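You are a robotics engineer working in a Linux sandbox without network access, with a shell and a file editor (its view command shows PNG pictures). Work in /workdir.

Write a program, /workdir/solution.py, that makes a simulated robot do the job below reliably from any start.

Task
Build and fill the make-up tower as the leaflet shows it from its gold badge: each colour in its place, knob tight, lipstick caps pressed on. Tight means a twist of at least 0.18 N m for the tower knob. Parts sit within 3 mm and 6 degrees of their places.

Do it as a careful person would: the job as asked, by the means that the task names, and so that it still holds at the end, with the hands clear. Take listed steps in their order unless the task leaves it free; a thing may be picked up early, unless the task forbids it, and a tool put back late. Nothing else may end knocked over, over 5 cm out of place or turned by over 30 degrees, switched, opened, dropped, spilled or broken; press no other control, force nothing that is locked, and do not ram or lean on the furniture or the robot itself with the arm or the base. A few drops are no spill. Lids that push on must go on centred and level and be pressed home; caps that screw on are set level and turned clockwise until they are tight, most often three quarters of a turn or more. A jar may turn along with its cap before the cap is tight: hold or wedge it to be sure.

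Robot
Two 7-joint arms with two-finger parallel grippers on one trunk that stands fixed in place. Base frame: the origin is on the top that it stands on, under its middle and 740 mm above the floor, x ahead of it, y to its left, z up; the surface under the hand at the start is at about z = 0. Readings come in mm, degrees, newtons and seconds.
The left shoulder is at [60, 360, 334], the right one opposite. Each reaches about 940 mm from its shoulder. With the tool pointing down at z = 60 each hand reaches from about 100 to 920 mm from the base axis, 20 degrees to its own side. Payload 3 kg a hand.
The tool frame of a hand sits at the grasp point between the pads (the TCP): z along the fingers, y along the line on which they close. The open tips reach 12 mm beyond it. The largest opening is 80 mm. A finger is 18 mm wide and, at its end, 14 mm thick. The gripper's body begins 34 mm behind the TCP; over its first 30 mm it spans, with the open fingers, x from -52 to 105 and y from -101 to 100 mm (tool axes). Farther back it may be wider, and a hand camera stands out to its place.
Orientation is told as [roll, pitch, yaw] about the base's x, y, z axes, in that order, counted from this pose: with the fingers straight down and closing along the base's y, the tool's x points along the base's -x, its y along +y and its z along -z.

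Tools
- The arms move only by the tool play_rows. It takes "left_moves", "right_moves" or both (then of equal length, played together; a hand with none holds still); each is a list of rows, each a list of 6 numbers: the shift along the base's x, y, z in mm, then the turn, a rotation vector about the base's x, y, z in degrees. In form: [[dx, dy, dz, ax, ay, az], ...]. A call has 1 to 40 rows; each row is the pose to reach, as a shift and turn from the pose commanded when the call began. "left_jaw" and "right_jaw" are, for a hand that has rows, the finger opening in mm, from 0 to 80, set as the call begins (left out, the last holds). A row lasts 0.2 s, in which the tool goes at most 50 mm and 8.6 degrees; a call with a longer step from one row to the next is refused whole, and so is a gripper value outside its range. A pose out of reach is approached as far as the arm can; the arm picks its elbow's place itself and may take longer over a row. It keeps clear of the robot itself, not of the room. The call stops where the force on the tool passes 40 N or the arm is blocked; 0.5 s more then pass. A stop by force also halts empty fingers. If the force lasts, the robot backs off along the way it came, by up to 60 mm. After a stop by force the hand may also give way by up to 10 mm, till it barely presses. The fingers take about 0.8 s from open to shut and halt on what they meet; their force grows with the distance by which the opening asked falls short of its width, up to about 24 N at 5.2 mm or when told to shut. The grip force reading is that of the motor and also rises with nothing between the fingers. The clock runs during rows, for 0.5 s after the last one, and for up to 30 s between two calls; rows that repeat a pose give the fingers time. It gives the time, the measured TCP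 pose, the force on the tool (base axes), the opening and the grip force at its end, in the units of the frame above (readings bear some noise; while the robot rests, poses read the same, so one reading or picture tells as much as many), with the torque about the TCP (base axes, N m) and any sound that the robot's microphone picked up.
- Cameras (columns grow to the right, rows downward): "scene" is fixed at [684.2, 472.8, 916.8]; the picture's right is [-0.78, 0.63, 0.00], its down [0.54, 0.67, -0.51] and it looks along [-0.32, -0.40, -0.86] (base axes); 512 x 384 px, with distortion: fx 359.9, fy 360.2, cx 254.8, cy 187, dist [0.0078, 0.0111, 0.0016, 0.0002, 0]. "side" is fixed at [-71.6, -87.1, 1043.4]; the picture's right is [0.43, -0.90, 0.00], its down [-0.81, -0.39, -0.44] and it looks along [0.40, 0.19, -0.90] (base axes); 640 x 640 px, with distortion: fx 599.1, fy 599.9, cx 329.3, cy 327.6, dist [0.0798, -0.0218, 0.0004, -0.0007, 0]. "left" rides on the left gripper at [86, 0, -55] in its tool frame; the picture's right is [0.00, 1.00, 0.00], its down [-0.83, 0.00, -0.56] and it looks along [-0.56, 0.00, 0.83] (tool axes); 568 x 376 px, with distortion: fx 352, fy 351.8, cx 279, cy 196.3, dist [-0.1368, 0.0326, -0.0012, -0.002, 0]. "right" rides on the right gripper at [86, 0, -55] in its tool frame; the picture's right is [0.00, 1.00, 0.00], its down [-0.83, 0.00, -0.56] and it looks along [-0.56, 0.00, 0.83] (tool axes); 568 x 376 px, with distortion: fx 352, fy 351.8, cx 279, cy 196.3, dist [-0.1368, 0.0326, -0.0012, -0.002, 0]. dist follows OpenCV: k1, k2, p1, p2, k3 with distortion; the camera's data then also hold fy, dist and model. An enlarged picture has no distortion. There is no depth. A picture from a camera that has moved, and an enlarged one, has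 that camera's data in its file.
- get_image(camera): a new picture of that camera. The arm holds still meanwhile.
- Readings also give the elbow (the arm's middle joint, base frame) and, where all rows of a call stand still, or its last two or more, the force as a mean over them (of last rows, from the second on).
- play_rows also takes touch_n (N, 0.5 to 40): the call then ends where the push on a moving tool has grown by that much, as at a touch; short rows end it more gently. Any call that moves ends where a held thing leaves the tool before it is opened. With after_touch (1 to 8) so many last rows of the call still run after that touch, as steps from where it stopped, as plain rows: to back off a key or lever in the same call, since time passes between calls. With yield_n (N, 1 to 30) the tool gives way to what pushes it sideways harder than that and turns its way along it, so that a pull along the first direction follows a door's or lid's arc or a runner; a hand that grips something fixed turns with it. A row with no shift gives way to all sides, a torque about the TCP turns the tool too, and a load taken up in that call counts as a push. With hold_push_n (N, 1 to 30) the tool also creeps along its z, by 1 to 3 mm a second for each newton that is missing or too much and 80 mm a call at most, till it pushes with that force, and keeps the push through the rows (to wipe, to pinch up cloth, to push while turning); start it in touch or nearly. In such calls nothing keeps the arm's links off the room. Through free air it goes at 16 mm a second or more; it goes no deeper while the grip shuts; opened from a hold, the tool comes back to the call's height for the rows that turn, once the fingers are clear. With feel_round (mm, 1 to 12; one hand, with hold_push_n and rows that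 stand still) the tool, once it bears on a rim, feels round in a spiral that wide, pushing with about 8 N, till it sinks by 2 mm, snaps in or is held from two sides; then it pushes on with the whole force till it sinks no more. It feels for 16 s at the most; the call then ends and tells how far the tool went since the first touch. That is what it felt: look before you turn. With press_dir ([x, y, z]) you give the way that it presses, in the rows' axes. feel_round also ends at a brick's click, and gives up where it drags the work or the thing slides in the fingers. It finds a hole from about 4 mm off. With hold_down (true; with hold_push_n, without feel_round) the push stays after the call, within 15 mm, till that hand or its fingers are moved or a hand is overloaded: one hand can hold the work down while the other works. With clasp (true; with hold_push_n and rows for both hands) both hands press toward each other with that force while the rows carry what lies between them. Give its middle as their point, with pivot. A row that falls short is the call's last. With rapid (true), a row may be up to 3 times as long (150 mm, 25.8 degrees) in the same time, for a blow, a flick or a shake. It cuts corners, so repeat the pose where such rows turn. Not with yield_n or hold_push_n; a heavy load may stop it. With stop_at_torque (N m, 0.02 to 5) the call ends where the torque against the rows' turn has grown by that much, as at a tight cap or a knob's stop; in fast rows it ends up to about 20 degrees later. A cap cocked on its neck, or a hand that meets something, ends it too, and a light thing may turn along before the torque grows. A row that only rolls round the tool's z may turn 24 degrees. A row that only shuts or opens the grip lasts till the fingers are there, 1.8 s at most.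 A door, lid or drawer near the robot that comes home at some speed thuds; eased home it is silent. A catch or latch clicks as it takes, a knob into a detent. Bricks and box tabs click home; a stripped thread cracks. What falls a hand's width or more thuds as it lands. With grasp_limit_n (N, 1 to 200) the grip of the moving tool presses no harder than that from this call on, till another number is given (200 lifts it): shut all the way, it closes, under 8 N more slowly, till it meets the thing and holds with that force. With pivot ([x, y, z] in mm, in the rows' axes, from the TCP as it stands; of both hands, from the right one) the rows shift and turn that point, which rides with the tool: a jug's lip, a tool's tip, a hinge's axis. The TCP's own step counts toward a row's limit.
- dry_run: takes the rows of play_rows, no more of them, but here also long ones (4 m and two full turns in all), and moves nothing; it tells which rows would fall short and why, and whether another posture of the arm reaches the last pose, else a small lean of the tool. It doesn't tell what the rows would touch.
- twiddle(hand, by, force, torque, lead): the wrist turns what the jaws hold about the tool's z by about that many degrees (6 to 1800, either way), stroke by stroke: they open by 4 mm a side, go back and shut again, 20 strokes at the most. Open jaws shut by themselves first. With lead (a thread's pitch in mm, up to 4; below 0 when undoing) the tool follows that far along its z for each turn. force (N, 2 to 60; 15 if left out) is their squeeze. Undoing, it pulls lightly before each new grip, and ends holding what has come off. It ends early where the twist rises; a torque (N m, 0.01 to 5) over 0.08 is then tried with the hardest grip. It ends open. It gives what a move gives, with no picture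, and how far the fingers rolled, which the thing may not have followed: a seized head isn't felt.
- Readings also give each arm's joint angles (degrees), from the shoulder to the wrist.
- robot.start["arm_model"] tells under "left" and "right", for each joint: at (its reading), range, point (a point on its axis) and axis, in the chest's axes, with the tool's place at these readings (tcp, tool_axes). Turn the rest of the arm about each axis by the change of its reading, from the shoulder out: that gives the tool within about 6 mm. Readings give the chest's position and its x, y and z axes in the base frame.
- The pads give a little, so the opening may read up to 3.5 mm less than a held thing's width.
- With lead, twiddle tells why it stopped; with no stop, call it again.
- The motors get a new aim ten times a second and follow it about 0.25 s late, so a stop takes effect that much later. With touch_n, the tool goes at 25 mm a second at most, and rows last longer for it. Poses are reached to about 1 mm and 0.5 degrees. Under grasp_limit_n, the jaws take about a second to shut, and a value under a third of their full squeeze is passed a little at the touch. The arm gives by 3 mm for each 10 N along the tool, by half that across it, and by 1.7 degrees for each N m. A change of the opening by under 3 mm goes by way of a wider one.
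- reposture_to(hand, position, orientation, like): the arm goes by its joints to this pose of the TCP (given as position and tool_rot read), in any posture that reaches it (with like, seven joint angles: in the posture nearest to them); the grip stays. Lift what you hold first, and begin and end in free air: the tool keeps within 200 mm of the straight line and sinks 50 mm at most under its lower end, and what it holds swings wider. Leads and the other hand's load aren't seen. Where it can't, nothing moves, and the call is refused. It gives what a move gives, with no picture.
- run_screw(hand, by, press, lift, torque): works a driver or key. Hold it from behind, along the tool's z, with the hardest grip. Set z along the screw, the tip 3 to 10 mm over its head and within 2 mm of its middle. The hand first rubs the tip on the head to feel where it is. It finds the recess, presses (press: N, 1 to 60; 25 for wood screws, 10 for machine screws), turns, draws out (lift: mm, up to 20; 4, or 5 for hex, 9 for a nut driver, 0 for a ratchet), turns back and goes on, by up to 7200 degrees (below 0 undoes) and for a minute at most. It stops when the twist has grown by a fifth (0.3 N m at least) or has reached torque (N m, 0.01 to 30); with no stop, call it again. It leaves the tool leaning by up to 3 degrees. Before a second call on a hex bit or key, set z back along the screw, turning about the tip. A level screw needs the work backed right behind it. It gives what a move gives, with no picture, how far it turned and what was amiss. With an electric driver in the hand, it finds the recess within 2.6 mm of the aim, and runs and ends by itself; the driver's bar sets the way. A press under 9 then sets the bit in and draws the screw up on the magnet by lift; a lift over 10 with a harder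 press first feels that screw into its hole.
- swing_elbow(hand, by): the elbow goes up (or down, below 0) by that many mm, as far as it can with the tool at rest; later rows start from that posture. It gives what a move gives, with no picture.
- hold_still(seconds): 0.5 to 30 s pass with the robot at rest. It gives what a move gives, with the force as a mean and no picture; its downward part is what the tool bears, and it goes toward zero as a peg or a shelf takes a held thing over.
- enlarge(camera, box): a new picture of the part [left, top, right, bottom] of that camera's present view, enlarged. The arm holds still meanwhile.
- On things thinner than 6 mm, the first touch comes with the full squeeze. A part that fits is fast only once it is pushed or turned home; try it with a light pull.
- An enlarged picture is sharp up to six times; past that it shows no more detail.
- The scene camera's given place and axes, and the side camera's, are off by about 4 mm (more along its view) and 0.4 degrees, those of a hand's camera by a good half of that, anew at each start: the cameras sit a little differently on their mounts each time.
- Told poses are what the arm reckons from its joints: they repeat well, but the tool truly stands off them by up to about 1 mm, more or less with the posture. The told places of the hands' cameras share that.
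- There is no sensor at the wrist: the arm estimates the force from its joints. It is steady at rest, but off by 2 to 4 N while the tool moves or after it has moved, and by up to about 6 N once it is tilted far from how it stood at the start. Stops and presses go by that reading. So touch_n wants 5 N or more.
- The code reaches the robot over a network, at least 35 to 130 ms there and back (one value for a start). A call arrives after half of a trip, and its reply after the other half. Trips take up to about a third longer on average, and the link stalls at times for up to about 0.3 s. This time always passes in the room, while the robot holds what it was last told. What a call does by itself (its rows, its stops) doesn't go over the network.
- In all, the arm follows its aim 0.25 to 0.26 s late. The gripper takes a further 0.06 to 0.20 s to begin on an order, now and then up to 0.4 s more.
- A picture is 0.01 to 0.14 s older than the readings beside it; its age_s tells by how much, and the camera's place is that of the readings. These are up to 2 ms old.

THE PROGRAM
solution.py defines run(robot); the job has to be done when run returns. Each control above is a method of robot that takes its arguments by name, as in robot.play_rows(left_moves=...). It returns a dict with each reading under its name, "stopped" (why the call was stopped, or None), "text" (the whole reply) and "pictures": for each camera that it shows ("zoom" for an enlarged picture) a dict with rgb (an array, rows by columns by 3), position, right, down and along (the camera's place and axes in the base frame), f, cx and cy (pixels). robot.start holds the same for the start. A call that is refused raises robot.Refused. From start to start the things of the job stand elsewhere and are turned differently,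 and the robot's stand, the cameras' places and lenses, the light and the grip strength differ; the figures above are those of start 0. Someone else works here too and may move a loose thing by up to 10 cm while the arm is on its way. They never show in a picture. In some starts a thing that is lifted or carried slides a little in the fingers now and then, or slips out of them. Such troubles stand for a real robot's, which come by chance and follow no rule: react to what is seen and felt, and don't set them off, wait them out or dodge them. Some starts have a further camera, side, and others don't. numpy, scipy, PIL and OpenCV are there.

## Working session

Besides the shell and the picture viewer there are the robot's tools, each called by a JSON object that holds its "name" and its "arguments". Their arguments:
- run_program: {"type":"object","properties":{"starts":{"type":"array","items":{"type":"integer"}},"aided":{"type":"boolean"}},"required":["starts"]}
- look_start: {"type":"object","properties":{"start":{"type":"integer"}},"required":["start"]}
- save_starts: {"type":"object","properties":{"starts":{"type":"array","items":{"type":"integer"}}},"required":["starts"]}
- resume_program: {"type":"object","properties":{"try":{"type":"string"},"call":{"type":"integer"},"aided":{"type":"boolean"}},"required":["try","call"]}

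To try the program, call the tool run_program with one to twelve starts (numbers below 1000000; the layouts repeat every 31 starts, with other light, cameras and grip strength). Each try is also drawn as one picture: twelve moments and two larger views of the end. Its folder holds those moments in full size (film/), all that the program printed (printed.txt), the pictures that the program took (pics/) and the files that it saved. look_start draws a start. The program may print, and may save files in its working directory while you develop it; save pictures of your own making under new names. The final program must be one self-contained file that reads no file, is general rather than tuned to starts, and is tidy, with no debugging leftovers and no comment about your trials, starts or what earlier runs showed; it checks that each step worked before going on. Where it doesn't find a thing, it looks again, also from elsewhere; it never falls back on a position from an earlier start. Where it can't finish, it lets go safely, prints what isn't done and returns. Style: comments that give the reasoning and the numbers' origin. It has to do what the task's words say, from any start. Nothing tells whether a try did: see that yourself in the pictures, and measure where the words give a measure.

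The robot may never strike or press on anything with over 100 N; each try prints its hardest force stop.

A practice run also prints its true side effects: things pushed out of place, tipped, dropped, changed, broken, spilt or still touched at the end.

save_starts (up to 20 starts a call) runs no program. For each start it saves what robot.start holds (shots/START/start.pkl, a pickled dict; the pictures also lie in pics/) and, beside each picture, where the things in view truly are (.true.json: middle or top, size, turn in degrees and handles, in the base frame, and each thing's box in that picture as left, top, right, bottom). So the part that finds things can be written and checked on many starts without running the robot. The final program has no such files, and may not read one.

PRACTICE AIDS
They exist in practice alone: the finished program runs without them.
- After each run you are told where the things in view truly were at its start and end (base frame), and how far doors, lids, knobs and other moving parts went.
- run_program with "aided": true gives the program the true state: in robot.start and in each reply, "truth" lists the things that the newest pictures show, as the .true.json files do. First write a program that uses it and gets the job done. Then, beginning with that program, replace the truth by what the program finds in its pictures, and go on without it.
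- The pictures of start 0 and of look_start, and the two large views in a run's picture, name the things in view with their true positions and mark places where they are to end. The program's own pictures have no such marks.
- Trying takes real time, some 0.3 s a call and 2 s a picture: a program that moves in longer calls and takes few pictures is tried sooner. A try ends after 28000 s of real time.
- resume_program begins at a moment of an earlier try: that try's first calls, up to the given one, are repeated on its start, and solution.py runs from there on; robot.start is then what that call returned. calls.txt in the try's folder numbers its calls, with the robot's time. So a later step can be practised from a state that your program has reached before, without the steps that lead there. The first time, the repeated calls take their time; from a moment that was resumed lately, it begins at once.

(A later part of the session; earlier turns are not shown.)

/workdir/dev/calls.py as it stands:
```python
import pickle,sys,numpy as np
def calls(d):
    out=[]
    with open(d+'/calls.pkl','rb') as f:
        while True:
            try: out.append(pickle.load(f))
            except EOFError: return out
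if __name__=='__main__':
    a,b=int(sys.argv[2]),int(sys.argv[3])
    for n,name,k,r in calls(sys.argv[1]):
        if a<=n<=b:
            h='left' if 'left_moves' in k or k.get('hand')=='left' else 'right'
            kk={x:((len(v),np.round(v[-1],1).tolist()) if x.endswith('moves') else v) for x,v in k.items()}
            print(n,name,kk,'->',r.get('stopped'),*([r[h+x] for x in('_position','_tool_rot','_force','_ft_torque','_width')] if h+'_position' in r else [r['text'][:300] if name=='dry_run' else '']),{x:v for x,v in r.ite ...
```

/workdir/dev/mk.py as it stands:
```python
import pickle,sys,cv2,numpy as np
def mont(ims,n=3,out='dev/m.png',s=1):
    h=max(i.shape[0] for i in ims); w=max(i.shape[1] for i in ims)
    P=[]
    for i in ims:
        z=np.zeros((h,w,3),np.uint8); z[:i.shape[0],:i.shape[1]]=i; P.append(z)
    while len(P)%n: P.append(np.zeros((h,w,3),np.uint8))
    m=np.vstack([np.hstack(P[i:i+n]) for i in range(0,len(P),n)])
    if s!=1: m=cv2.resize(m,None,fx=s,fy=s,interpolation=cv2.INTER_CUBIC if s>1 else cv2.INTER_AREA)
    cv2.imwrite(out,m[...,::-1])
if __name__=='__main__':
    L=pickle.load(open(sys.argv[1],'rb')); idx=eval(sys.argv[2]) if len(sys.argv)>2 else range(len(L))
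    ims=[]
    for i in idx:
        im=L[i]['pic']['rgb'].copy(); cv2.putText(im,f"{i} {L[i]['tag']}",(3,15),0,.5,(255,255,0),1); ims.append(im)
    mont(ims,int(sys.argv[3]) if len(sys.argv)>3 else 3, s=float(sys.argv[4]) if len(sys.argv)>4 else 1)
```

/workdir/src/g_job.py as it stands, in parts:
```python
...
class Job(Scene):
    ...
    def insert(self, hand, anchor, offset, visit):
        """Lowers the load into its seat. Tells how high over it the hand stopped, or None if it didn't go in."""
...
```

{"name": "run_program", "arguments": {"starts": [38,44,54,37,33,34,40,42,45,46,48,55], "aided": true}}

```text
start 38: the program ran to its end; ended at 303 s after 159 calls; force stops 0; side effects: tower pot3 is still touched; picture: runs/030_start38/film.png
truly, at the start (base frame, mm): make-up tower base middle [250.0, -200.0, 45.0], turned -90.0 degrees; divider fin middle [245.0, -17.0, 32.0], turned -68.0 degrees; blue night cream pot middle [24.0, -198.0, 17.0], turned 42.0 degrees; red lipstick middle [161.0, -69.0, 32.0], turned -174.0 degrees; divider fin middle [276.0, -4.0, 32.0], turned -68.0 degrees; green clay mask pot middle [58.0, 131.0, 17.0], turned 103.0 degrees; pink lipstick middle [468.0, -449.0, 32.0], turned 67.0 degrees; divider fin middle [308.0, 8.0, 32.0], turned -68.0 degrees; yellow lip butter pot middle [411.0, 119.0, 17.0], turned -94.0 degrees; purple lipstick middle [244.0, -341.0, 32.0], turned 146.0 degrees; divider fin middle [339.0, 21.0, 32.0], turned -68.0 degrees; black eye gel pot middle [-71.0, -64.0, 17.0], turned 75.0 degrees; orange lipstick middle [345.0, -455.0, 32.0], turned 107.0 degrees; lipstick tray middle [429.0, -148.0, 11.0], turned 6.0 degrees; gold lipstick cap middle [456.0, -331.0,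 19.0], turned 92.0 degrees; gold lipstick cap middle [222.0, -417.0, 19.0], turned 105.0 degrees
truly, at the end (base frame, mm): make-up tower base middle [260.0, -150.0, 45.0], turned 0.0 degrees; divider fin middle [308.0, -150.0, 42.0], turned -180.0 degrees; blue night cream pot middle [24.0, -198.0, 17.0], turned 42.0 degrees; red lipstick middle [161.0, -69.0, 32.0], turned -174.0 degrees; divider fin middle [212.0, -150.0, 42.0], turned 0.0 degrees; green clay mask pot middle [58.0, 131.0, 17.0], turned 103.0 degrees; pink lipstick middle [468.0, -449.0, 32.0], turned 67.0 degrees; divider fin middle [260.0, -102.0, 42.0], turned 90.0 degrees; yellow lip butter pot middle [411.0, 119.0, 17.0], turned -94.0 degrees; purple lipstick middle [244.0, -341.0, 32.0], turned 146.0 degrees; divider fin middle [260.0, -198.0, 42.0], turned -91.0 degrees; black eye gel pot middle [-121.0, -113.0, 306.0], turned 75.0 degrees; orange lipstick middle [345.0, -455.0, 32.0], turned 107.0 degrees; lipstick tray middle [429.0, -148.0, 11.0], turned 6.0 degrees; gold lipstick cap middle [456.0, -331.0, 19.0], turned 92.0 degrees; gold lipstick cap middle [222.0, -417.0, 19.0], turned 105.0 degrees
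Stopped: there is no room to put it down 14

start 44: the program ran to its end; ended at 1007 s after 600 calls; force stops 0; side effects: none; picture: runs/030_start44/film.png
truly, at the start (base frame, mm): make-up tower base middle [143.0, -167.0, 45.0], turned 7.0 degrees; divider fin middle [128.0, -18.0, 32.0], turned -88.0 degrees; blue night cream pot middle [189.0, 222.0, 17.0], turned 171.0 degrees; red lipstick middle [316.0, -422.0, 32.0], turned 128.0 degrees; divider fin middle [162.0, -17.0, 32.0], turned -88.0 degrees; green clay mask pot middle [309.0, 269.0, 17.0], turned -132.0 degrees; pink lipstick middle [428.0, -248.0, 32.0], turned -156.0 degrees; divider fin middle [196.0, -16.0, 32.0], turned -88.0 degrees; yellow lip butter pot middle [254.0, 344.0, 17.0], turned -109.0 degrees; purple lipstick middle [373.0, -305.0, 32.0], turned 125.0 degrees; divider fin middle [230.0, -15.0, 32.0], turned -88.0 degrees; black eye gel pot middle [442.0, -66.0, 17.0], turned 126.0 degrees; orange lipstick middle [343.0, -356.0, 32.0], turned -111.0 degrees; lipstick tray middle [425.0, 105.0, 11.0], turned -145.0 degrees; gold lipstick cap middle [501.0, -241.0, 19.0], turned -81.0 degrees; gold lipstick cap middle [332.0, -250.0, 19.0], turned -164.0 degrees
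truly, at the end (base frame, mm): make-up tower base middle [264.0, -145.0, 45.0], turned -36.0 degrees; divider fin middle [226.0, -117.0, 42.0], turned -36.0 degrees; blue night cream pot middle [212.0, -153.0, 31.0], turned 28.0 degrees; red lipstick middle [240.0, -177.0, 108.0], turned -165.0 degrees; divider fin middle [292.0, -106.0, 42.0], turned 53.0 degrees; green clay mask pot middle [317.0, -136.0, 31.0], turned -93.0 degrees; pink lipstick middle [288.0, -112.0, 108.0], turned -147.0 degrees; divider fin middle [302.0, -172.0, 42.0], turned 144.0 degrees; yellow lip butter pot middle [256.0, -92.0, 31.0], turned 35.0 degrees; purple lipstick middle [296.0, -168.0, 108.0], turned 148.0 degrees; divider fin middle [237.0, -183.0, 42.0], turned -126.0 degrees; black eye gel pot middle [273.0, -198.0, 31.0], turned -157.0 degrees; orange lipstick middle [231.0, -121.0, 108.0], turned -13.0 degrees; lipstick tray middle [264.0, -145.0, 81.0], turned -126.0 degrees; gold lipstick cap middle [296.0, -168.0, 129.0], turned -88.0 degrees; gold lipstick cap middle [231.0, -121.0, 129.0], turned 69.0 degrees

start 54: the program ran to its end; ended at 952 s after 567 calls; force stops 0; side effects: none; picture: runs/030_start54/film.png
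truly, at the start (base frame, mm): make-up tower base middle [364.0, 205.0, 45.0], turned 63.0 degrees; divider fin middle [290.0, 438.0, 32.0], turned -115.0 degrees; blue night cream pot middle [122.0, 483.0, 17.0], turned 131.0 degrees; red lipstick middle [76.0, -19.0, 32.0], turned 87.0 degrees; divider fin middle [321.0, 424.0, 32.0], turned -115.0 degrees; green clay mask pot middle [222.0, 387.0, 17.0], turned -77.0 degrees; pink lipstick middle [193.0, 285.0, 32.0], turned 175.0 degrees; divider fin middle [352.0, 410.0, 32.0], turned -115.0 degrees; yellow lip butter pot middle [376.0, 569.0, 17.0], turned 112.0 degrees; purple lipstick middle [153.0, 265.0, 32.0], turned 7.0 degrees; divider fin middle [383.0, 395.0, 32.0], turned -115.0 degrees; black eye gel pot middle [344.0, 640.0, 17.0], turned 177.0 degrees; orange lipstick middle [513.0, 57.0, 32.0], turned -4.0 degrees; lipstick tray middle [570.0, 459.0, 11.0], turned 146.0 degrees; gold lipstick cap middle [423.0, 34.0, 19.0], turned -6.0 degrees; gold lipstick cap middle [110.0, -88.0, 19.0], turned 51.0 degrees
truly, at the end (base frame, mm): make-up tower base middle [365.0, 145.0, 45.0], turned 108.0 degrees; divider fin middle [379.0, 99.0, 42.0], turned 107.0 degrees; blue night cream pot middle [412.0, 120.0, 31.0], turned 42.0 degrees; red lipstick middle [403.0, 158.0, 108.0], turned 135.0 degrees; divider fin middle [319.0, 130.0, 42.0], turned -162.0 degrees; green clay mask pot middle [317.0, 169.0, 31.0], turned 91.0 degrees; pink lipstick middle [326.0, 132.0, 108.0], turned 88.0 degrees; divider fin middle [351.0, 190.0, 42.0], turned -73.0 degrees; yellow lip butter pot middle [341.0, 97.0, 31.0], turned -36.0 degrees; purple lipstick middle [352.0, 183.0, 108.0], turned 87.0 degrees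; divider fin middle [411.0, 159.0, 42.0], turned -162.0 degrees; black eye gel pot middle [389.0, 191.0, 31.0], turned -165.0 degrees; orange lipstick middle [377.0, 107.0, 108.0], turned -31.0 degrees; lipstick tray middle [365.0, 145.0, 81.0], turned -162.0 degrees; gold lipstick cap middle [326.0, 132.0, 129.0], turned -93.0 degrees; gold lipstick cap middle [403.0, 158.0, 129.0], turned 39.0 degrees

start 37: the program ran to its end; ended at 1215 s after 740 calls; force stops 0; side effects: none; picture: runs/030_start37/film.png
truly, at the start (base frame, mm): make-up tower base middle [174.0, 37.0, 45.0], turned -3.0 degrees; divider fin middle [277.0, 263.0, 32.0], turned -113.0 degrees; blue night cream pot middle [467.0, 288.0, 17.0], turned -44.0 degrees; red lipstick middle [409.0, -173.0, 32.0], turned -20.0 degrees; divider fin middle [309.0, 250.0, 32.0], turned -113.0 degrees; green clay mask pot middle [188.0, 238.0, 17.0], turned -172.0 degrees; pink lipstick middle [365.0, 146.0, 32.0], turned -125.0 degrees; divider fin middle [340.0, 237.0, 32.0], turned -113.0 degrees; yellow lip butter pot middle [493.0, 116.0, 17.0], turned -106.0 degrees; purple lipstick middle [364.0, -55.0, 32.0], turned 165.0 degrees; divider fin middle [371.0, 223.0, 32.0], turned -113.0 degrees; black eye gel pot middle [497.0, 186.0, 17.0], turned -171.0 degrees; orange lipstick middle [548.0, -88.0, 32.0], turned -41.0 degrees; lipstick tray middle [269.0, 388.0, 11.0], turned 81.0 degrees; gold lipstick cap middle [567.0, 88.0, 19.0], turned 109.0 degrees; gold lipstick cap middle [499.0, -19.0, 19.0], turned -170.0 degrees
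truly, at the end (base frame, mm): make-up tower base middle [265.0, 16.0, 45.0], turned -1.0 degrees; divider fin middle [267.0, 64.0, 42.0], turned -91.0 degrees; blue night cream pot middle [227.0, -21.0, 31.0], turned -166.0 degrees; red lipstick middle [263.0, -24.0, 108.0], turned -68.0 degrees; divider fin middle [217.0, 17.0, 42.0], turned -1.0 degrees; green clay mask pot middle [304.0, 53.0, 31.0], turned -144.0 degrees; pink lipstick middle [267.0, 55.0, 108.0], turned -82.0 degrees; divider fin middle [314.0, 15.0, 42.0], turned 179.0 degrees; yellow lip butter pot middle [230.0, 54.0, 31.0], turned 13.0 degrees; purple lipstick middle [439.0, -169.0, 10.0], turned 15.0 degrees; divider fin middle [265.0, -32.0, 42.0], turned 89.0 degrees; black eye gel pot middle [302.0, -22.0, 31.0], turned -173.0 degrees; orange lipstick middle [225.0, 17.0, 108.0], turned -44.0 degrees; lipstick tray middle [265.0, 16.0, 81.0], turned 88.0 degrees; gold lipstick cap middle [433.0, -149.0, 10.0], turned 16.0 degrees; gold lipstick cap middle [306.0, 15.0, 94.0], turned 179.0 degrees
Stopped: the cap isn't where it was 4

start 33: the program ran to its end; ended at 1401 s after 938 calls; force stops 0; side effects: tower cap3 is still touched; picture: runs/030_start33/film.png
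truly, at the start (base frame, mm): make-up tower base middle [243.0, 39.0, 45.0], turned 90.0 degrees; divider fin middle [154.0, 191.0, 32.0], turned -84.0 degrees; blue night cream pot middle [326.0, 300.0, 17.0], turned -146.0 degrees; red lipstick middle [470.0, -47.0, 32.0], turned 38.0 degrees; divider fin middle [187.0, 194.0, 32.0], turned -84.0 degrees; green clay mask pot middle [238.0, 351.0, 17.0], turned -21.0 degrees; pink lipstick middle [123.0, -227.0, 32.0], turned -88.0 degrees; divider fin middle [221.0, 198.0, 32.0], turned -84.0 degrees; yellow lip butter pot middle [36.0, 206.0, 17.0], turned 108.0 degrees; purple lipstick middle [366.0, -38.0, 32.0], turned -17.0 degrees; divider fin middle [255.0, 202.0, 32.0], turned -84.0 degrees; black eye gel pot middle [328.0, 196.0, 17.0], turned 159.0 degrees; orange lipstick middle [223.0, -94.0, 32.0], turned 65.0 degrees; lipstick tray middle [442.0, 58.0, 11.0], turned -88.0 degrees; gold lipstick cap middle [285.0, -226.0, 19.0], turned 111.0 degrees; gold lipstick cap middle [499.0, -288.0, 19.0], turned -84.0 degrees
truly, at the end (base frame, mm): make-up tower base middle [274.0, 36.0, 45.0], turned 133.0 degrees; divider fin middle [238.0, 2.0, 42.0], turned 43.0 degrees; blue night cream pot middle [326.0, 35.0, 31.0], turned -29.0 degrees; red lipstick middle [302.0, 64.0, 108.0], turned 36.0 degrees; divider fin middle [306.0, 1.0, 42.0], turned -46.0 degrees; green clay mask pot middle [221.0, 39.0, 31.0], turned -158.0 degrees; pink lipstick middle [244.0, 7.0, 108.0], turned -135.0 degrees; divider fin middle [242.0, 71.0, 42.0], turned -47.0 degrees; yellow lip butter pot middle [271.0, -16.0, 31.0], turned 61.0 degrees; purple lipstick middle [245.0, 65.0, 108.0], turned -139.0 degrees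; divider fin middle [309.0, 70.0, 42.0], turned -137.0 degrees; black eye gel pot middle [276.0, 89.0, 31.0], turned -129.0 degrees; orange lipstick middle [301.0, 6.0, 108.0], turned 124.0 degrees; lipstick tray middle [274.0, 36.0, 81.0], turned -136.0 degrees; gold lipstick cap middle [244.0, 7.0, 129.0], turned 108.0 degrees; gold lipstick cap middle [245.0, 65.0, 129.0], turned -87.0 degrees
RuntimeError: time limit

start 34: the program ran to its end; ended at 1015 s after 604 calls; force stops 0; side effects: none; picture: runs/030_start34/film.png
truly, at the start (base frame, mm): make-up tower base middle [250.0, 230.0, 45.0], turned 87.0 degrees; divider fin middle [246.0, 384.0, 32.0], turned -81.0 degrees; blue night cream pot middle [500.0, 495.0, 17.0], turned -120.0 degrees; red lipstick middle [458.0, 131.0, 32.0], turned 159.0 degrees; divider fin middle [280.0, 390.0, 32.0], turned -81.0 degrees; green clay mask pot middle [158.0, 469.0, 17.0], turned -13.0 degrees; pink lipstick middle [494.0, 51.0, 32.0], turned -4.0 degrees; divider fin middle [313.0, 395.0, 32.0], turned -81.0 degrees; yellow lip butter pot middle [382.0, 492.0, 17.0], turned 116.0 degrees; purple lipstick middle [413.0, -12.0, 32.0], turned 124.0 degrees; divider fin middle [347.0, 401.0, 32.0], turned -81.0 degrees; black eye gel pot middle [351.0, 669.0, 17.0], turned 60.0 degrees; orange lipstick middle [466.0, -84.0, 32.0], turned -62.0 degrees; lipstick tray middle [572.0, 371.0, 11.0], turned -79.0 degrees; gold lipstick cap middle [139.0, -1.0, 19.0], turned 126.0 degrees; gold lipstick cap middle [522.0, -44.0, 19.0], turned -56.0 degrees
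truly, at the end (base frame, mm): make-up tower base middle [363.0, 210.0, 45.0], turned -136.0 degrees; divider fin middle [397.0, 243.0, 42.0], turned -136.0 degrees; blue night cream pot middle [364.0, 262.0, 31.0], turned -46.0 degrees; red lipstick middle [335.0, 238.0, 108.0], turned 37.0 degrees; divider fin middle [396.0, 175.0, 42.0], turned -46.0 degrees; green clay mask pot middle [363.0, 157.0, 31.0], turned -151.0 degrees; pink lipstick middle [391.0, 181.0, 108.0], turned -5.0 degrees; divider fin middle [328.0, 176.0, 42.0], turned -136.0 degrees; yellow lip butter pot middle [416.0, 209.0, 31.0], turned 99.0 degrees; purple lipstick middle [334.0, 182.0, 108.0], turned 122.0 degrees; divider fin middle [329.0, 245.0, 42.0], turned -46.0 degrees; black eye gel pot middle [311.0, 211.0, 31.0], turned -166.0 degrees; orange lipstick middle [392.0, 238.0, 108.0], turned -63.0 degrees; lipstick tray middle [364.0, 210.0, 81.0], turned 134.0 degrees; gold lipstick cap middle [335.0, 238.0, 129.0], turned -86.0 degrees; gold lipstick cap middle [334.0, 182.0, 129.0], turned -58.0 degrees

start 40: the program ran to its end; ended at 1129 s after 669 calls; force stops 0; side effects: none; picture: runs/030_start40/film.png
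truly, at the start (base frame, mm): make-up tower base middle [379.0, -186.0, 45.0], turned 118.0 degrees; divider fin middle [290.0, -4.0, 32.0], turned -83.0 degrees; blue night cream pot middle [326.0, 223.0, 17.0], turned -74.0 degrees; red lipstick middle [228.0, -264.0, 32.0], turned -138.0 degrees; divider fin middle [324.0, 0.0, 32.0], turned -83.0 degrees; green clay mask pot middle [143.0, 94.0, 17.0], turned -21.0 degrees; pink lipstick middle [562.0, -376.0, 32.0], turned -90.0 degrees; divider fin middle [358.0, 4.0, 32.0], turned -83.0 degrees; yellow lip butter pot middle [421.0, 104.0, 17.0], turned -56.0 degrees; purple lipstick middle [161.0, -458.0, 32.0], turned 115.0 degrees; divider fin middle [391.0, 9.0, 32.0], turned -83.0 degrees; black eye gel pot middle [221.0, 298.0, 17.0], turned 100.0 degrees; orange lipstick middle [421.0, -409.0, 32.0], turned -123.0 degrees; lipstick tray middle [157.0, -137.0, 11.0], turned 171.0 degrees; gold lipstick cap middle [532.0, -254.0, 19.0], turned 179.0 degrees; gold lipstick cap middle [375.0, -407.0, 19.0], turned 117.0 degrees
truly, at the end (base frame, mm): make-up tower base middle [379.0, -187.0, 45.0], turned 118.0 degrees; divider fin middle [401.0, -229.0, 42.0], turned -63.0 degrees; blue night cream pot middle [430.0, -203.0, 31.0], turned -93.0 degrees; red lipstick middle [415.0, -168.0, 108.0], turned -51.0 degrees; divider fin middle [337.0, -209.0, 42.0], turned -152.0 degrees; green clay mask pot middle [328.0, -170.0, 31.0], turned 171.0 degrees; pink lipstick middle [344.0, -205.0, 108.0], turned -92.0 degrees; divider fin middle [358.0, -145.0, 42.0], turned 118.0 degrees; yellow lip butter pot middle [363.0, -238.0, 31.0], turned 167.0 degrees; purple lipstick middle [360.0, -151.0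, 108.0], turned -114.0 degrees; divider fin middle [422.0, -164.0, 42.0], turned 28.0 degrees; black eye gel pot middle [395.0, -136.0, 31.0], turned -142.0 degrees; orange lipstick middle [398.0, -223.0, 108.0], turned -140.0 degrees; lipstick tray middle [379.0, -187.0, 81.0], turned 117.0 degrees; gold lipstick cap middle [360.0, -151.0, 129.0], turned 161.0 degrees; gold lipstick cap middle [415.0, -168.0, 129.0], turned 145.0 degrees

start 42: the program ran to its end; ended at 826 s after 518 calls; force stops 0; side effects: none; picture: runs/030_start42/film.png
truly, at the start (base frame, mm): make-up tower base middle [278.0, -8.0, 45.0], turned 11.0 degrees; divider fin middle [273.0, 215.0, 32.0], turned -99.0 degrees; blue night cream pot middle [365.0, 486.0, 17.0], turned -99.0 degrees; red lipstick middle [189.0, -267.0, 32.0], turned 77.0 degrees; divider fin middle [307.0, 209.0, 32.0], turned -99.0 degrees; green clay mask pot middle [169.0, 263.0, 17.0], turned -63.0 degrees; pink lipstick middle [457.0, -146.0, 32.0], turned 99.0 degrees; divider fin middle [340.0, 204.0, 32.0], turned -99.0 degrees; yellow lip butter pot middle [397.0, 336.0, 17.0], turned -167.0 degrees; purple lipstick middle [331.0, -191.0, 32.0], turned -41.0 degrees; divider fin middle [374.0, 198.0, 32.0], turned -99.0 degrees; black eye gel pot middle [449.0, 58.0, 17.0], turned -120.0 degrees; orange lipstick middle [307.0, -294.0, 32.0], turned -83.0 degrees; lipstick tray middle [533.0, 335.0, 11.0], turned -86.0 degrees; gold lipstick cap middle [379.0, -192.0, 19.0], turned -169.0 degrees; gold lipstick cap middle [369.0, -307.0, 19.0], turned -84.0 degrees
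truly, at the end (base frame, mm): make-up tower base middle [278.0, -9.0, 45.0], turned 12.0 degrees; divider fin middle [232.0, -19.0, 42.0], turned -168.0 degrees; blue night cream pot middle [249.0, -53.0, 31.0], turned 122.0 degrees; red lipstick middle [285.0, -49.0, 108.0], turned 88.0 degrees; divider fin middle [268.0, 37.0, 42.0], turned -78.0 degrees; green clay mask pot middle [308.0, 36.0, 31.0], turned -6.0 degrees; pink lipstick middle [269.0, 30.0, 108.0], turned 65.0 degrees; divider fin middle [325.0, 1.0, 42.0], turned -168.0 degrees; yellow lip butter pot middle [233.0, 20.0, 31.0], turned 10.0 degrees; purple lipstick middle [316.0, -1.0, 108.0], turned -14.0 degrees; divider fin middle [288.0, -55.0, 42.0], turned -79.0 degrees; black eye gel pot middle [322.0, -37.0, 31.0], turned -124.0 degrees; orange lipstick middle [239.0, -17.0, 108.0], turned -71.0 degrees; lipstick tray middle [277.0, -9.0, 81.0], turned -78.0 degrees; gold lipstick cap middle [316.0, -1.0, 129.0], turned -173.0 degrees; gold lipstick cap middle [285.0, -49.0, 129.0], turned -103.0 degrees

start 45: the program ran to its end; ended at 919 s after 567 calls; force stops 0; side effects: none; picture: runs/030_start45/film.png
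truly, at the start (base frame, mm): make-up tower base middle [396.0, 17.0, 45.0], turned -175.0 degrees; divider fin middle [269.0, 212.0, 32.0], turned -79.0 degrees; blue night cream pot middle [153.0, 94.0, 17.0], turned -7.0 degrees; red lipstick middle [179.0, -266.0, 32.0], turned 84.0 degrees; divider fin middle [303.0, 218.0, 32.0], turned -79.0 degrees; green clay mask pot middle [195.0, 370.0, 17.0], turned -104.0 degrees; pink lipstick middle [501.0, -133.0, 32.0], turned -2.0 degrees; divider fin middle [336.0, 225.0, 32.0], turned -79.0 degrees; yellow lip butter pot middle [124.0, 189.0, 17.0], turned -80.0 degrees; purple lipstick middle [466.0, -189.0, 32.0], turned -60.0 degrees; divider fin middle [369.0, 232.0, 32.0], turned -79.0 degrees; black eye gel pot middle [430.0, 338.0, 17.0], turned -75.0 degrees; orange lipstick middle [388.0, -175.0, 32.0], turned -11.0 degrees; lipstick tray middle [567.0, 239.0, 11.0], turned 37.0 degrees; gold lipstick cap middle [286.0, -108.0, 19.0], turned 58.0 degrees; gold lipstick cap middle [438.0, -268.0, 19.0], turned -134.0 degrees
truly, at the end (base frame, mm): make-up tower base middle [398.0, 17.0, 45.0], turned -174.0 degrees; divider fin middle [393.0, 65.0, 42.0], turned -84.0 degrees; blue night cream pot middle [431.0, 57.0, 31.0], turned 26.0 degrees; red lipstick middle [394.0, 57.0, 108.0], turned 73.0 degrees; divider fin middle [350.0, 12.0, 42.0], turned -175.0 degrees; green clay mask pot middle [364.0, -25.0, 31.0], turned 126.0 degrees; pink lipstick middle [402.0, -23.0, 108.0], turned 164.0 degrees; divider fin middle [402.0, -31.0, 42.0], turned -84.0 degrees; yellow lip butter pot middle [439.0, -16.0, 31.0], turned -75.0 degrees; purple lipstick middle [358.0, 12.0, 108.0], turned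 -55.0 degrees; divider fin middle [447.0, 21.0, 42.0], turned -174.0 degrees; black eye gel pot middle [357.0, 50.0, 31.0], turned 83.0 degrees; orange lipstick middle [438.0, 20.0, 108.0], turned -21.0 degrees; lipstick tray middle [398.0, 17.0, 81.0], turned 6.0 degrees; gold lipstick cap middle [438.0, 20.0, 129.0], turned 32.0 degrees; gold lipstick cap middle [394.0, 57.0, 129.0], turned -129.0 degrees

start 46: the program ran to its end; ended at 1121 s after 665 calls; force stops 0; side effects: none; picture: runs/030_start46/film.png
truly, at the start (base frame, mm): make-up tower base middle [300.0, 150.0, 45.0], turned -90.0 degrees; divider fin middle [212.0, 378.0, 32.0], turned -88.0 degrees; blue night cream pot middle [479.0, 450.0, 17.0], turned 12.0 degrees; red lipstick middle [347.0, -130.0, 32.0], turned 158.0 degrees; divider fin middle [246.0, 380.0, 32.0], turned -88.0 degrees; green clay mask pot middle [230.0, 281.0, 17.0], turned -21.0 degrees; pink lipstick middle [343.0, -68.0, 32.0], turned 119.0 degrees; divider fin middle [279.0, 381.0, 32.0], turned -88.0 degrees; yellow lip butter pot middle [482.0, 137.0, 17.0], turned -24.0 degrees; purple lipstick middle [150.0, 162.0, 32.0], turned -48.0 degrees; divider fin middle [313.0, 382.0, 32.0], turned -88.0 degrees; black eye gel pot middle [410.0, 429.0, 17.0], turned -154.0 degrees; orange lipstick middle [140.0, -235.0, 32.0], turned 115.0 degrees; lipstick tray middle [478.0, 264.0, 11.0], turned -15.0 degrees; gold lipstick cap middle [481.0, 9.0, 19.0], turned -65.0 degrees; gold lipstick cap middle [127.0, 103.0, 19.0], turned 139.0 degrees
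truly, at the end (base frame, mm): make-up tower base middle [371.0, 60.0, 45.0], turned -135.0 degrees; divider fin middle [405.0, 93.0, 42.0], turned 45.0 degrees; blue night cream pot middle [370.0, 113.0, 31.0], turned 87.0 degrees; red lipstick middle [341.0, 88.0, 108.0], turned 156.0 degrees; divider fin middle [406.0, 24.0, 42.0], turned -45.0 degrees; green clay mask pot middle [371.0, 5.0, 31.0], turned -82.0 degrees; pink lipstick middle [398.0, 31.0, 108.0], turned 59.0 degrees; divider fin middle [337.0, 26.0, 42.0], turned 45.0 degrees; yellow lip butter pot middle [424.0, 60.0, 31.0], turned -24.0 degrees; purple lipstick middle [341.0, 31.0, 108.0], turned -153.0 degrees; divider fin middle [337.0, 93.0, 42.0], turned 135.0 degrees; black eye gel pot middle [317.0, 60.0, 31.0], turned 11.0 degrees; orange lipstick middle [397.0, 88.0, 108.0], turned 130.0 degrees; lipstick tray middle [370.0, 60.0, 81.0], turned 45.0 degrees; gold lipstick cap middle [397.0, 88.0, 129.0], turned 160.0 degrees; gold lipstick cap middle [398.0, 31.0, 129.0], turned 47.0 degrees

start 48: the program ran to its end; ended at 983 s after 556 calls; force stops 0; side effects: none; picture: runs/030_start48/film.png
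truly, at the start (base frame, mm): make-up tower base middle [202.0, -91.0, 45.0], turned 155.0 degrees; divider fin middle [196.0, 123.0, 32.0], turned -115.0 degrees; blue night cream pot middle [328.0, 214.0, 17.0], turned 121.0 degrees; red lipstick middle [483.0, -251.0, 32.0], turned 44.0 degrees; divider fin middle [227.0, 108.0, 32.0], turned -115.0 degrees; green clay mask pot middle [103.0, 126.0, 17.0], turned -39.0 degrees; pink lipstick middle [349.0, -400.0, 32.0], turned -53.0 degrees; divider fin middle [258.0, 94.0, 32.0], turned -115.0 degrees; yellow lip butter pot middle [408.0, 174.0, 17.0], turned -129.0 degrees; purple lipstick middle [154.0, -472.0, 32.0], turned 54.0 degrees; divider fin middle [289.0, 80.0, 32.0], turned -115.0 degrees; black eye gel pot middle [288.0, 288.0, 17.0], turned -38.0 degrees; orange lipstick middle [439.0, -184.0, 32.0], turned -118.0 degrees; lipstick tray middle [467.0, 42.0, 11.0], turned -53.0 degrees; gold lipstick cap middle [349.0, -194.0, 19.0], turned -44.0 degrees; gold lipstick cap middle [430.0, -239.0, 19.0], turned 70.0 degrees
truly, at the end (base frame, mm): make-up tower base middle [321.0, -50.0, 45.0], turned 161.0 degrees; divider fin middle [367.0, -65.0, 42.0], turned 162.0 degrees; blue night cream pot middle [370.0, -26.0, 31.0], turned 144.0 degrees; red lipstick middle [334.0, -12.0, 108.0], turned 70.0 degrees; divider fin middle [307.0, -95.0, 42.0], turned -109.0 degrees; green clay mask pot middle [274.0, -74.0, 31.0], turned -179.0 degrees; pink lipstick middle [308.0, -88.0, 108.0], turned 34.0 degrees; divider fin middle [277.0, -35.0, 42.0], turned -18.0 degrees; yellow lip butter pot middle [346.0, -99.0, 31.0], turned -179.0 degrees; purple lipstick middle [282.0, -38.0, 108.0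], turned 111.0 degrees; divider fin middle [337.0, -5.0, 42.0], turned -108.0 degrees; black eye gel pot middle [299.0, -3.0, 31.0], turned 66.0 degrees; orange lipstick middle [358.0, -63.0, 108.0], turned -77.0 degrees; lipstick tray middle [321.0, -50.0, 81.0], turned -108.0 degrees; gold lipstick cap middle [282.0, -38.0, 129.0], turned -18.0 degrees; gold lipstick cap middle [308.0, -88.0, 129.0], turned 66.0 degrees

start 55: the program ran to its end; ended at 1401 s after 906 calls; force stops 0; side effects: pressed on workroom east with the arm or base; picture: runs/030_start55/film.png
truly, at the start (base frame, mm): make-up tower base middle [293.0, 97.0, 45.0], turned 146.0 degrees; divider fin middle [172.0, 306.0, 32.0], turned -109.0 degrees; blue night cream pot middle [514.0, 149.0, 17.0], turned -41.0 degrees; red lipstick middle [326.0, -85.0, 32.0], turned 50.0 degrees; divider fin middle [204.0, 295.0, 32.0], turned -109.0 degrees; green clay mask pot middle [226.0, 388.0, 17.0], turned 139.0 degrees; pink lipstick middle [401.0, -64.0, 32.0], turned 113.0 degrees; divider fin middle [236.0, 284.0, 32.0], turned -109.0 degrees; yellow lip butter pot middle [416.0, 426.0, 17.0], turned 105.0 degrees; purple lipstick middle [448.0, -136.0, 32.0], turned -136.0 degrees; divider fin middle [268.0, 273.0, 32.0], turned -109.0 degrees; black eye gel pot middle [513.0, 402.0, 17.0], turned 26.0 degrees; orange lipstick middle [138.0, -173.0, 32.0], turned -155.0 degrees; lipstick tray middle [491.0, 291.0, 11.0], turned -89.0 degrees; gold lipstick cap middle [270.0, -298.0, 19.0], turned 74.0 degrees; gold lipstick cap middle [482.0, -203.0, 19.0], turned 44.0 degrees
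truly, at the end (base frame, mm): make-up tower base middle [353.0, 46.0, 45.0], turned -36.0 degrees; divider fin middle [381.0, 84.0, 42.0], turned -126.0 degrees; blue night cream pot middle [302.0, 37.0, 31.0], turned 12.0 degrees; red lipstick middle [329.0, 12.0, 108.0], turned 120.0 degrees; divider fin middle [315.0, 73.0, 42.0], turned 145.0 degrees; green clay mask pot middle [405.0, 54.0, 31.0], turned -167.0 degrees; pink lipstick middle [376.0, 77.0, 108.0], turned -13.0 degrees; divider fin middle [393.0, 17.0, 42.0], turned -35.0 degrees; yellow lip butter pot middle [345.0, 97.0, 31.0], turned -166.0 degrees; purple lipstick middle [385.0, 22.0, 108.0], turned -143.0 degrees; divider fin middle [325.0, 7.0, 42.0], turned 54.0 degrees; black eye gel pot middle [363.0, -6.0, 31.0], turned -54.0 degrees; orange lipstick middle [320.0, 68.0, 108.0], turned 139.0 degrees; lipstick tray middle [353.0, 45.0, 81.0], turned -126.0 degrees; gold lipstick cap middle [270.0, -298.0, 19.0], turned 74.0 degrees; gold lipstick cap middle [385.0, 22.0, 129.0], turned 37.0 degrees
RuntimeError: time limit
```

```bash
cd /workdir; cat /tmp/mockall.txt | cut -c1-150 | grep -v "ok.*\[\]"; for d in runs/030_*; do echo "== $d $(tail -1 $d/notes.txt | cut -c1-80)"; grep -E "DROP|TROUB|ASIDE|STOPPED|UNTW" $d/notes.txt | sed -E 's/stopped in row ([0-9]+).*measured one/row \1/; s/TROUBLE //; s/ isn.t where it was//' | cut -c1-90 | head -9 | tr '\n' ';'; echo; done
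```

```text
0 ok sim 593 cpu 38 ['41 dry right [233. 169. 148.] [  59.   17.   19.  141.   35.   -9. -216.]']
4 ok sim 587 cpu 75 ['287 right short [ 300. -435.   59.] [-82.  -0.  68. 172.  53.  19.  23.]']
7     ~~~~~~~~~~~~^^^^^^^^^^^^^^^^^^^^^^^^ common.Trouble: there is no room to put it down sim 125 cpu 488 []
13 ok sim 648 cpu 64 ['2 repost']
15 ok sim 683 cpu 46 ['10 left short [313. 385.  63.] [  -9.   -0.    9.  172.   65.   17. -152.]', '12 left short [313. 381. 129.] [ -75.  -83.   84.
19 ok sim 626 cpu 121 ['58 dry left [193. 291.  46.] [-25.  22.  69. 172. -70.  63.  12.]']
20 ok sim 562 cpu 129 ['81 left short [201. 486.  57.] [-32.   0.  -5. 172. -19.  37.  -5.]', '89 left short [213. 481.  77.] [ 27. -12. -63. 172. -39
23 ok sim 627 cpu 123 ['126 dry left [323. 309. 210.] [ 52. -74. -69. 172. -53.  67. 120.]']
== runs/030_start33 938 END real 2380 in calls 2105 sim 1400.8 cpu 106
151 OutOfReach('the left hand has no way there');153 OutOfReach('the left hand has no way there');181 DROPPED green <237.1 351.2 79.9|-44.7 s0.1> row 5 None;181 Lost("the green pot");221 DROPPED blue <326.8 299.8 80.2|-118.5 s0.2> None None;221 Lost("the blue pot");534 Trouble("the knob doesn't get tight");536 UNTWIST left [-108.0 12.7 163.0 157.9 -5.4 34.4 119.2] [-9.2 -42.1 -0.20 122.9 0.10 99;804 UNTWIST right [40.5 -50.8 -26.1 121.5 -20.5 105.1 18.2] [-8.8 -41.8 -0.40 122.6 -0.20 ;
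== runs/030_start34 604 END real 1674 in calls 1328 sim 1014.8 cpu 146
40 UNTWIST right [52.2 -31.0 -26.8 125.6 -13.8 83.3 11.4] [-8.9 -41.9 -0.40 122.6 -0.10 99;73 OutOfReach('the right hand has no way there');95 OutOfReach('the left hand has no way there');131 OutOfReach('the left hand has no way there');133 OutOfReach('the left hand has no way there');135 OutOfReach('the left hand has no way there');136 OutOfReach('the right hand has no way there');138 OutOfReach('the left hand has no way there');154 UNTWIST right [-58.2 -50.3 25.5 121.6 20.0 104.8 -35.8] [-8.9 -41.9 -0.40 122.6 -0.20 ;
== runs/030_start37 740 END real 2042 in calls 1692 sim 1214.5 cpu 164
142 OutOfReach('the left hand has no way there');436 Lost("the cap");493 Lost("the cap");739 STOPPED the cap;
== runs/030_start38 158 END real 975 in calls 363 sim 303.2 cpu 300
147 OutOfReach('the right hand has no way there');157 OutOfReach('the right hand has no way there');157 ASIDE;157 OutOfReach('the right hand has no way there');157 ASIDE;157 OutOfReach('the right hand has no way there');157 ASIDE;157 OutOfReach('the right hand has no way there');157 ASIDE;
== runs/030_start40 669 END real 1767 in calls 1406 sim 1129.2 cpu 144
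124 Lost("the black pot");135 OutOfReach('the right hand has no way there');139 Lost("the black pot");142 UNTWIST right [41.5 -51.2 -26.4 121.5 -21.0 105.3 18.4] [-8.9 -41.8 -0.40 122.7 -0.30 ;160 Lost("the black pot");165 UNTWIST right [53.6 -56.1 -30.3 120.6 -26.6 109.5 26.0] [-8.8 -42.0 -0.40 122.8 -0.30 ;231 UNTWIST left [-56.0 -49.5 24.6 121.6 19.0 104.3 -34.8] [-9.1 -41.9 -0.10 122.7 -0.20 9;256 Lost("the tray");499 ASIDE;
== runs/030_start42 518 END real 1426 in calls 1150 sim 825.5 cpu 93
221 DROPPED knob <321.9 -34.9 179.9|-35.5 s0.2> row 14 thud;221 Lost("the knob");407 ASIDE;
== runs/030_start44 600 END real 1696 in calls 1344 sim 1006.5 cpu 138
118 ASIDE;143 Lost("the fin");164 Lost("the black pot");178 Lost("the black pot");191 UNTWIST right [43.2 -51.7 -27.1 121.2 -21.7 105.9 19.5] [-8.9 -42.0 -0.20 122.8 -0.30 ;
== runs/030_start45 567 END real 1546 in calls 1282 sim 918.8 cpu 104
119 Lost("the black pot");379 DROPPED pink <471.7 -91.9 179.3|-13.9 s0.2> row 8 thud;379 Lost("the pink lipstick");398 ASIDE;452 ASIDE;
== runs/030_start46 665 END real 1852 in calls 1480 sim 1121.3 cpu 152
63 UNTWIST left [-89.2 -65.0 33.2 119.2 34.1 116.9 -56.4] [-9.1 -41.9 -0.10 122.7 -0.20 99;65 OutOfReach('the right hand has no way there');67 OutOfReach('the left hand has no way there');88 OutOfReach('the left hand has no way there');90 OutOfReach('the left hand has no way there');92 OutOfReach('the left hand has no way there');108 UNTWIST right [36.0 -49.1 -24.1 121.7 -18.7 104.1 15.1] [-9.1 -41.9 -0.10 122.7 -0.30 ;110 OutOfReach('the left hand has no way there');119 ASIDE;
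== runs/030_start48 556 END real 1619 in calls 1339 sim 983.1 cpu 113
123 Lost("the black pot");144 DROPPED black <227.8 230.0 80.1|16.2 s0.2> row 5 None;144 Lost("the black pot");149 UNTWIST right [-119.7 59.3 148.0 120.0 -29.5 112.2 30.5] [-9.2 -41.9 -0.20 122.7 -0.20;385 ASIDE;
== runs/030_start54 567 END real 1585 in calls 1307 sim 951.6 cpu 112
104 UNTWIST left [90.6 64.9 -146.7 118.8 34.1 117.1 -56.7] [-8.5 -41.9 -0.50 122.7 -0.50 9;105 OutOfReach('the right hand has no way there');152 DROPPED yellow <375.4 568.4 80.0|29.8 s0.2> row 5 None;152 Lost("the yellow pot");188 UNTWIST left [-81.5 -60.7 32.3 119.9 30.7 113.1 -51.0] [-9.0 -42.0 -0.40 122.8 0.00 99;371 OutOfReach('the right hand has no way there');372 OutOfReach('the left hand has no way there');373 OutOfReach('the left hand has no way there');381 ASIDE;
== runs/030_start55 906 END real 2245 in calls 1763 sim 1400.5 cpu 230
97 Trouble("the fin wasn't found");155 Trouble("the fin wasn't found");231 Lost("the fin");284 Lost("the fin");362 Trouble("the fin wasn't found");378 OutOfReach('the left hand has no way there');380 OutOfReach('the left hand has no way there');382 OutOfReach('the left hand has no way there');384 OutOfReach('the left hand has no way there');
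```

```bash
cd /workdir; awk '$1>=405 && $1<=530' runs/030_start37/notes.txt | cut -c1-200 | head -70
```

```text
408 locate base [-0.59 -0.19 -0.31 0.00 -0.00 0.21] 0.44
408 locate tray [-0.14 -0.01 -0.07 0.00 -0.00 -0.08] 0.39
408 tower 0.43
410 locate tray [0.05 0.08 0.04 -0.00 -0.00 -0.04] 0.37
410 tower 0.42
411 down True [-0.05 -0.08 0.01 0.10 -0.11 0.21] [1.30 1.10 0.10] None
414 locate base [0.09 0.69 -0.12 0.00 -0.00 -0.18] 0.42
414 locate tray [-0.19 -0.02 0.09 0.00 0.00 -0.05] 0.39
414 tower 0.44
414 sits red [-0.13 0.14 -0.56 -0.00 -0.00 0.00] 0.63
414 DONE 14
414 plan directly cap right <567.1 86.8 0.0|0.6> 0.00 0.83 2.09 34.6 [0.00 0.00 1.00]
419 locate cap [1.00 0.80 -0.47 0.00 0.00 0.03] 0.70
421 locate cap [0.21 0.07 -1.12 0.00 0.00 0.05] 0.73
423 grasp None 19.8 [0.02 -0.11 0.00 0.10 -0.10 -0.08] [1.30 0.10 -1.50]
427 locate base [0.70 -1.02 -0.27 -0.00 -0.00 0.21] 0.46
427 locate tray [-0.03 0.16 -0.46 -0.00 0.00 -0.47] 0.37
427 tower 0.44
429 locate tray [-0.17 0.03 -0.76 0.00 0.00 0.00] 0.34
429 tower 0.36
430 down True [0.36 0.75 1.84 -0.12 0.02 0.14] [-0.80 -0.40 0.10] snap
433 locate base [-0.03 -0.00 -0.37 0.00 0.00 0.78] 0.48
433 locate tray [-0.00 0.19 -0.61 0.00 -0.00 -0.67] 0.44
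433 tower 0.47
433 sits cap [1.76 -1.39 -0.50 0.00 -0.00 0.00] 0.01
435 pressed cap -6.1 None
436 TROUBLE Lost("the cap isn't where it was")
447 again base [-0.31 0.31 0.00 -0.00 -0.00 1.11] 0.46
454 badge <265.3 15.5 0.1|-91.2> [0.72 0.00 0.30 0.00] 0.47
454 still there cap 0.00
465 cap [[0.81 <291.8 -118.2 10.3|9.1 s90.0>] [0.43 <427.3 -130.8 10.3|14.5 s90.0>] [0.38 <287.2 -148.5 0.0|0.0>]]
470 locate cap [0.51 -0.09 -0.45 -0.00 0.00 -0.48] 0.78
470 mouth <292.3 -118.3 10.3|8.6 s90.0> True 0.07
470 plan directly cap right <498.9 -20.3 0.0|0.9> 0.00 0.84 2.09 34.6 [0.00 0.00 1.00]
476 locate cap [0.87 1.15 -0.52 0.00 0.00 0.03] 0.77
478 locate cap [0.27 0.18 -0.77 0.00 0.00 0.05] 0.82
480 grasp None 20.2 [0.33 -0.41 -0.10 0.20 0.00 0.19] [0.10 0.90 -0.60]
484 locate base [0.27 -0.77 -0.08 0.00 0.00 -0.56] 0.48
484 locate tray [-0.07 0.23 -0.34 -0.00 -0.00 -0.78] 0.39
484 tower 0.47
486 locate tray [0.03 0.10 -0.39 -0.00 0.00 -0.01] 0.39
486 tower 0.41
487 down False [0.11 0.37 -2.41 -0.04 -0.01 0.02] [0.50 -0.50 -0.40] None
490 locate base [0.02 -0.70 -0.42 0.00 -0.00 0.75] 0.44
490 locate tray [0.05 0.12 -0.71 0.00 -0.00 -0.78] 0.32
490 tower 0.40
490 sits cap [4.6 0.25 -2.54 0.00 -0.00 -0.00] 0.17
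492 pressed cap -6.4 None
493 TROUBLE Lost("the cap isn't where it was")
504 again base [-0.10 0.86 0.00 0.00 0.00 1.18] 0.44
511 badge <265.3 15.6 0.1|-91.2> [0.67 0.00 0.30 0.00] 0.48
511 still there cap 0.07
522 cap [[0.84 <427.5 -131.8 10.3|16.9 s90.0>] [0.33 <431.2 -139.7 0.0|0.2>] [0.32 <431.4 -139.4 0.0|0.2>]]
527 locate cap [0.59 0.24 -0.33 0.00 -0.00 -0.62] 0.63
527 mouth <428.1 -131.6 10.3|16.3 s90.0> True 0.25
527 plan directly cap right <387.3 21.0 0.0|1.0> 0.00 1.19 2.09 34.6 [0.00 0.00 1.00]
```

```bash
cd /workdir; cat dev/see.py; cat > dev/log.py <<'E'
import sys; sys.path.insert(0,'/workdir/dev')
import numpy as np, glob
from calls import calls
d=glob.glob('/workdir/runs/'+sys.argv[1])[0]; a,b=map(int,sys.argv[2:4]); what=sys.argv[4:]
for n,name,k,r in calls(d):
    if n<a: continue
    if n>b: break
    h='left' if 'left_moves' in k or k.get('camera')=='left' or k.get('hand')=='left' else 'right'
    kk={x:(v if 'moves' not in x else (len(v),np.round(v[-1],1).tolist())) for x,v in k.items()}
    print(n,name,str(kk).replace("'",'')[:110],*([r[h+'_position'],r[h+'_tool_rot'],'w',r[h+'_width'],'F',r[h+'_force'],(r['stopped'] or '')[:70],r.get('heard') or ''] if h+'_position' in r else []))
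    if what and r.get('truth') and name!='dry_run': print('     ',[(t['name'].split()[0],t['centre'],t['tilt']) for t in r['truth'] if any(w in t['name'] for w in what)])
E
python3 dev/log.py 030_start37 429 433 purple cap
```

```text
# python3 dev/see.py run '[49,51]' cols scale [crop x0,y0,x1,y1]
import sys; sys.path.insert(0,'/workdir/dev')
from calls import calls
from mk import *
import glob
d=glob.glob(f'/workdir/runs/{sys.argv[1]}*')[0]; want=list(eval(sys.argv[2])); s=float(sys.argv[4]) if len(sys.argv)>4 else 1
C={n:r for n,name,k,r in calls(d)}; ims=[]
for n in want:
    for p in C[n]['pictures'].values():
        im=(255*(p['rgb']/255.)**.8).astype(np.uint8)
        if len(sys.argv)>5: x0,y0,x1,y1=eval(sys.argv[5]); im=im[y0:y1,x0:x1]
        im=cv2.resize(im,None,fx=s,fy=s,interpolation=cv2.INTER_CUBIC if s>1 else cv2.INTER_AREA); cv2.putText(im,str(n),(3,15),0,.5,(255,255,0),1); ims.append(im)
mont(ims,int(sys.argv[3]) if len(sys.argv)>3 else 3)
429 get_image {camera: right}
      [('purple', [306.0, 13.0, 108.0], 0), ('gold', [305.0, 13.0, 178.0], 0), ('gold', [499.0, -19.0, 19.0], 0)]
430 play_rows {right_moves: (19, [-0.2, 0.1, -54.5, 0.0, -0.0, -0.0]), touch_n: 7.0} [306.1, 13.7, 138.4] [-0.1, 0.0, -2.6] w 19.8 F [-0.8, -0.4, 0.1] stopped in row 19 (right hand): the force on the tool changed by as mu snap
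      [('purple', [305.0, 14.0, 108.0], 0), ('gold', [305.0, 14.0, 129.0], 0), ('gold', [499.0, -19.0, 19.0], 0)]
431 play_rows {right_moves: (1, [0.0, 0.0, 0.0, 0.0, 0.0, 0.0]), right_jaw: 24.6} [306.0, 13.2, 138.3] [-0.1, 0.0, -2.6] w 24.8 F [-0.1, -0.2, -2.1]  
      [('purple', [305.0, 13.0, 108.0], 2), ('gold', [305.0, 12.0, 129.0], 2), ('gold', [499.0, -19.0, 19.0], 0)]
432 play_rows {right_moves: (6, [0.0, 0.0, 80.0, 0.0, 0.0, 0.0])} [305.5, 12.5, 217.9] [-0.1, 0.0, -2.6] w 24.8 F [1.1, -0.8, -4.0]  
      [('purple', [305.0, 10.0, 187.0], 1), ('gold', [304.0, 10.0, 208.0], 1), ('gold', [499.0, -19.0, 19.0], 0)]
433 get_image {camera: right}
      [('purple', [305.0, 10.0, 187.0], 1), ('gold', [305.0, 10.0, 208.0], 1), ('gold', [499.0, -19.0, 19.0], 0)]
```

```bash
cd /workdir; python3 dev/see.py 030_start37 '[427,429,433]' 3 2 '(150,120,420,376)'; for d in runs/030_* runs/029_*; do awk '/plan [a-z_]+ cap/{c=1} /plan [a-z_]+ [^c]/{c=0} c&&/ grasp /{printf "%s ", $4}' $d/notes.txt; echo -n "| "; done; python3 dev/log.py 030_start37 421 428 cap | cut -c1-220
```

```text
20.3 19.9 20.3 19.9 | 20.2 19.8 20.2 19.9 | 19.8 20.2 19.8 19.8 19.8 19.8 19.8 19.8 19.8 19.8 19.8 19.8 | | 19.6 20.1 19.9 19.6 | 19.8 19.8 20.1 19.8 | 19.9 20.2 19.7 19.7 | 20.0 20.0 20.0 19.5 | 20.2 20.0 20.0 19.8 | 19.5 19.8 19.8 19.8 | 20.0 20.0 20.2 20.0 | 19.7 20.2 20.0 | 19.8 20.2 19.8 19.8 19.8 19.8 19.8 19.8 19.8 19.8 19.8 19.8 19.8 19.8 | | 20.0 20.0 19.9 19.5 | | 19.9 19.9 20.3 19.9 | | 421 get_image {camera: right}
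      [('gold', [567.0, 88.0, 19.0], 0), ('gold', [499.0, -19.0, 19.0], 0)]
422 play_rows {right_moves: (11, [0.2, 0.1, -51.9, -0.0, 0.0, 0.1]), touch_n: 8.0} [568.4, 87.6, 26.6] [0.1, -0.1, 0.6] w 34.9 F [2.0, -0.4, -1.5]  
      [('gold', [567.0, 88.0, 19.0], 0), ('gold', [499.0, -19.0, 19.0], 0)]
423 play_rows {right_moves: (1, [0.0, 0.0, 0.0, 0.0, 0.0, 0.0]), grasp_limit_n: 200, right_jaw: 0.0} [568.3, 87.6, 26.5] [0.1, -0.1, 0.6] w 19.8 F [1.3, 0.1, -1.5]  
      [('gold', [567.0, 88.0, 19.0], 0), ('gold', [499.0, -19.0, 19.0], 0)]
424 play_rows {right_moves: (5, [0.0, 0.0, 80.0, 0.0, 0.0, 0.0])} [568.6, 87.7, 106.5] [0.1, 0.0, 0.6] w 19.8 F [0.9, -0.9, -4.0]  
      [('gold', [567.0, 88.0, 97.0], 0), ('gold', [499.0, -19.0, 19.0], 0)]
425 dry_run {right_moves: (6, [-263.1, -73.7, 30.0, -0.0, 0.0, -3.1])}
426 play_rows {right_moves: (15, [-263.1, -73.7, 110.0, -0.0, 0.0, -3.1])} [305.4, 13.5, 215.9] [-0.1, 0.1, -2.6] w 19.8 F [1.3, 1.1, -0.2]  
      [('gold', [304.0, 14.0, 206.0], 0), ('gold', [499.0, -19.0, 19.0], 0)]
427 get_image {camera: right}
      [('gold', [304.0, 14.0, 206.0], 0), ('gold', [499.0, -19.0, 19.0], 0)]
428 play_rows {right_moves: (1, [0.6, -1.0, -27.9, 0.0, -0.0, -0.2])} [305.9, 12.7, 188.5] [-0.1, 0.0, -2.6] w 19.8 F [1.0, -1.9, -0.9]  
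      [('gold', [305.0, 13.0, 179.0], 0), ('gold', [499.0, -19.0, 19.0], 0)]
```

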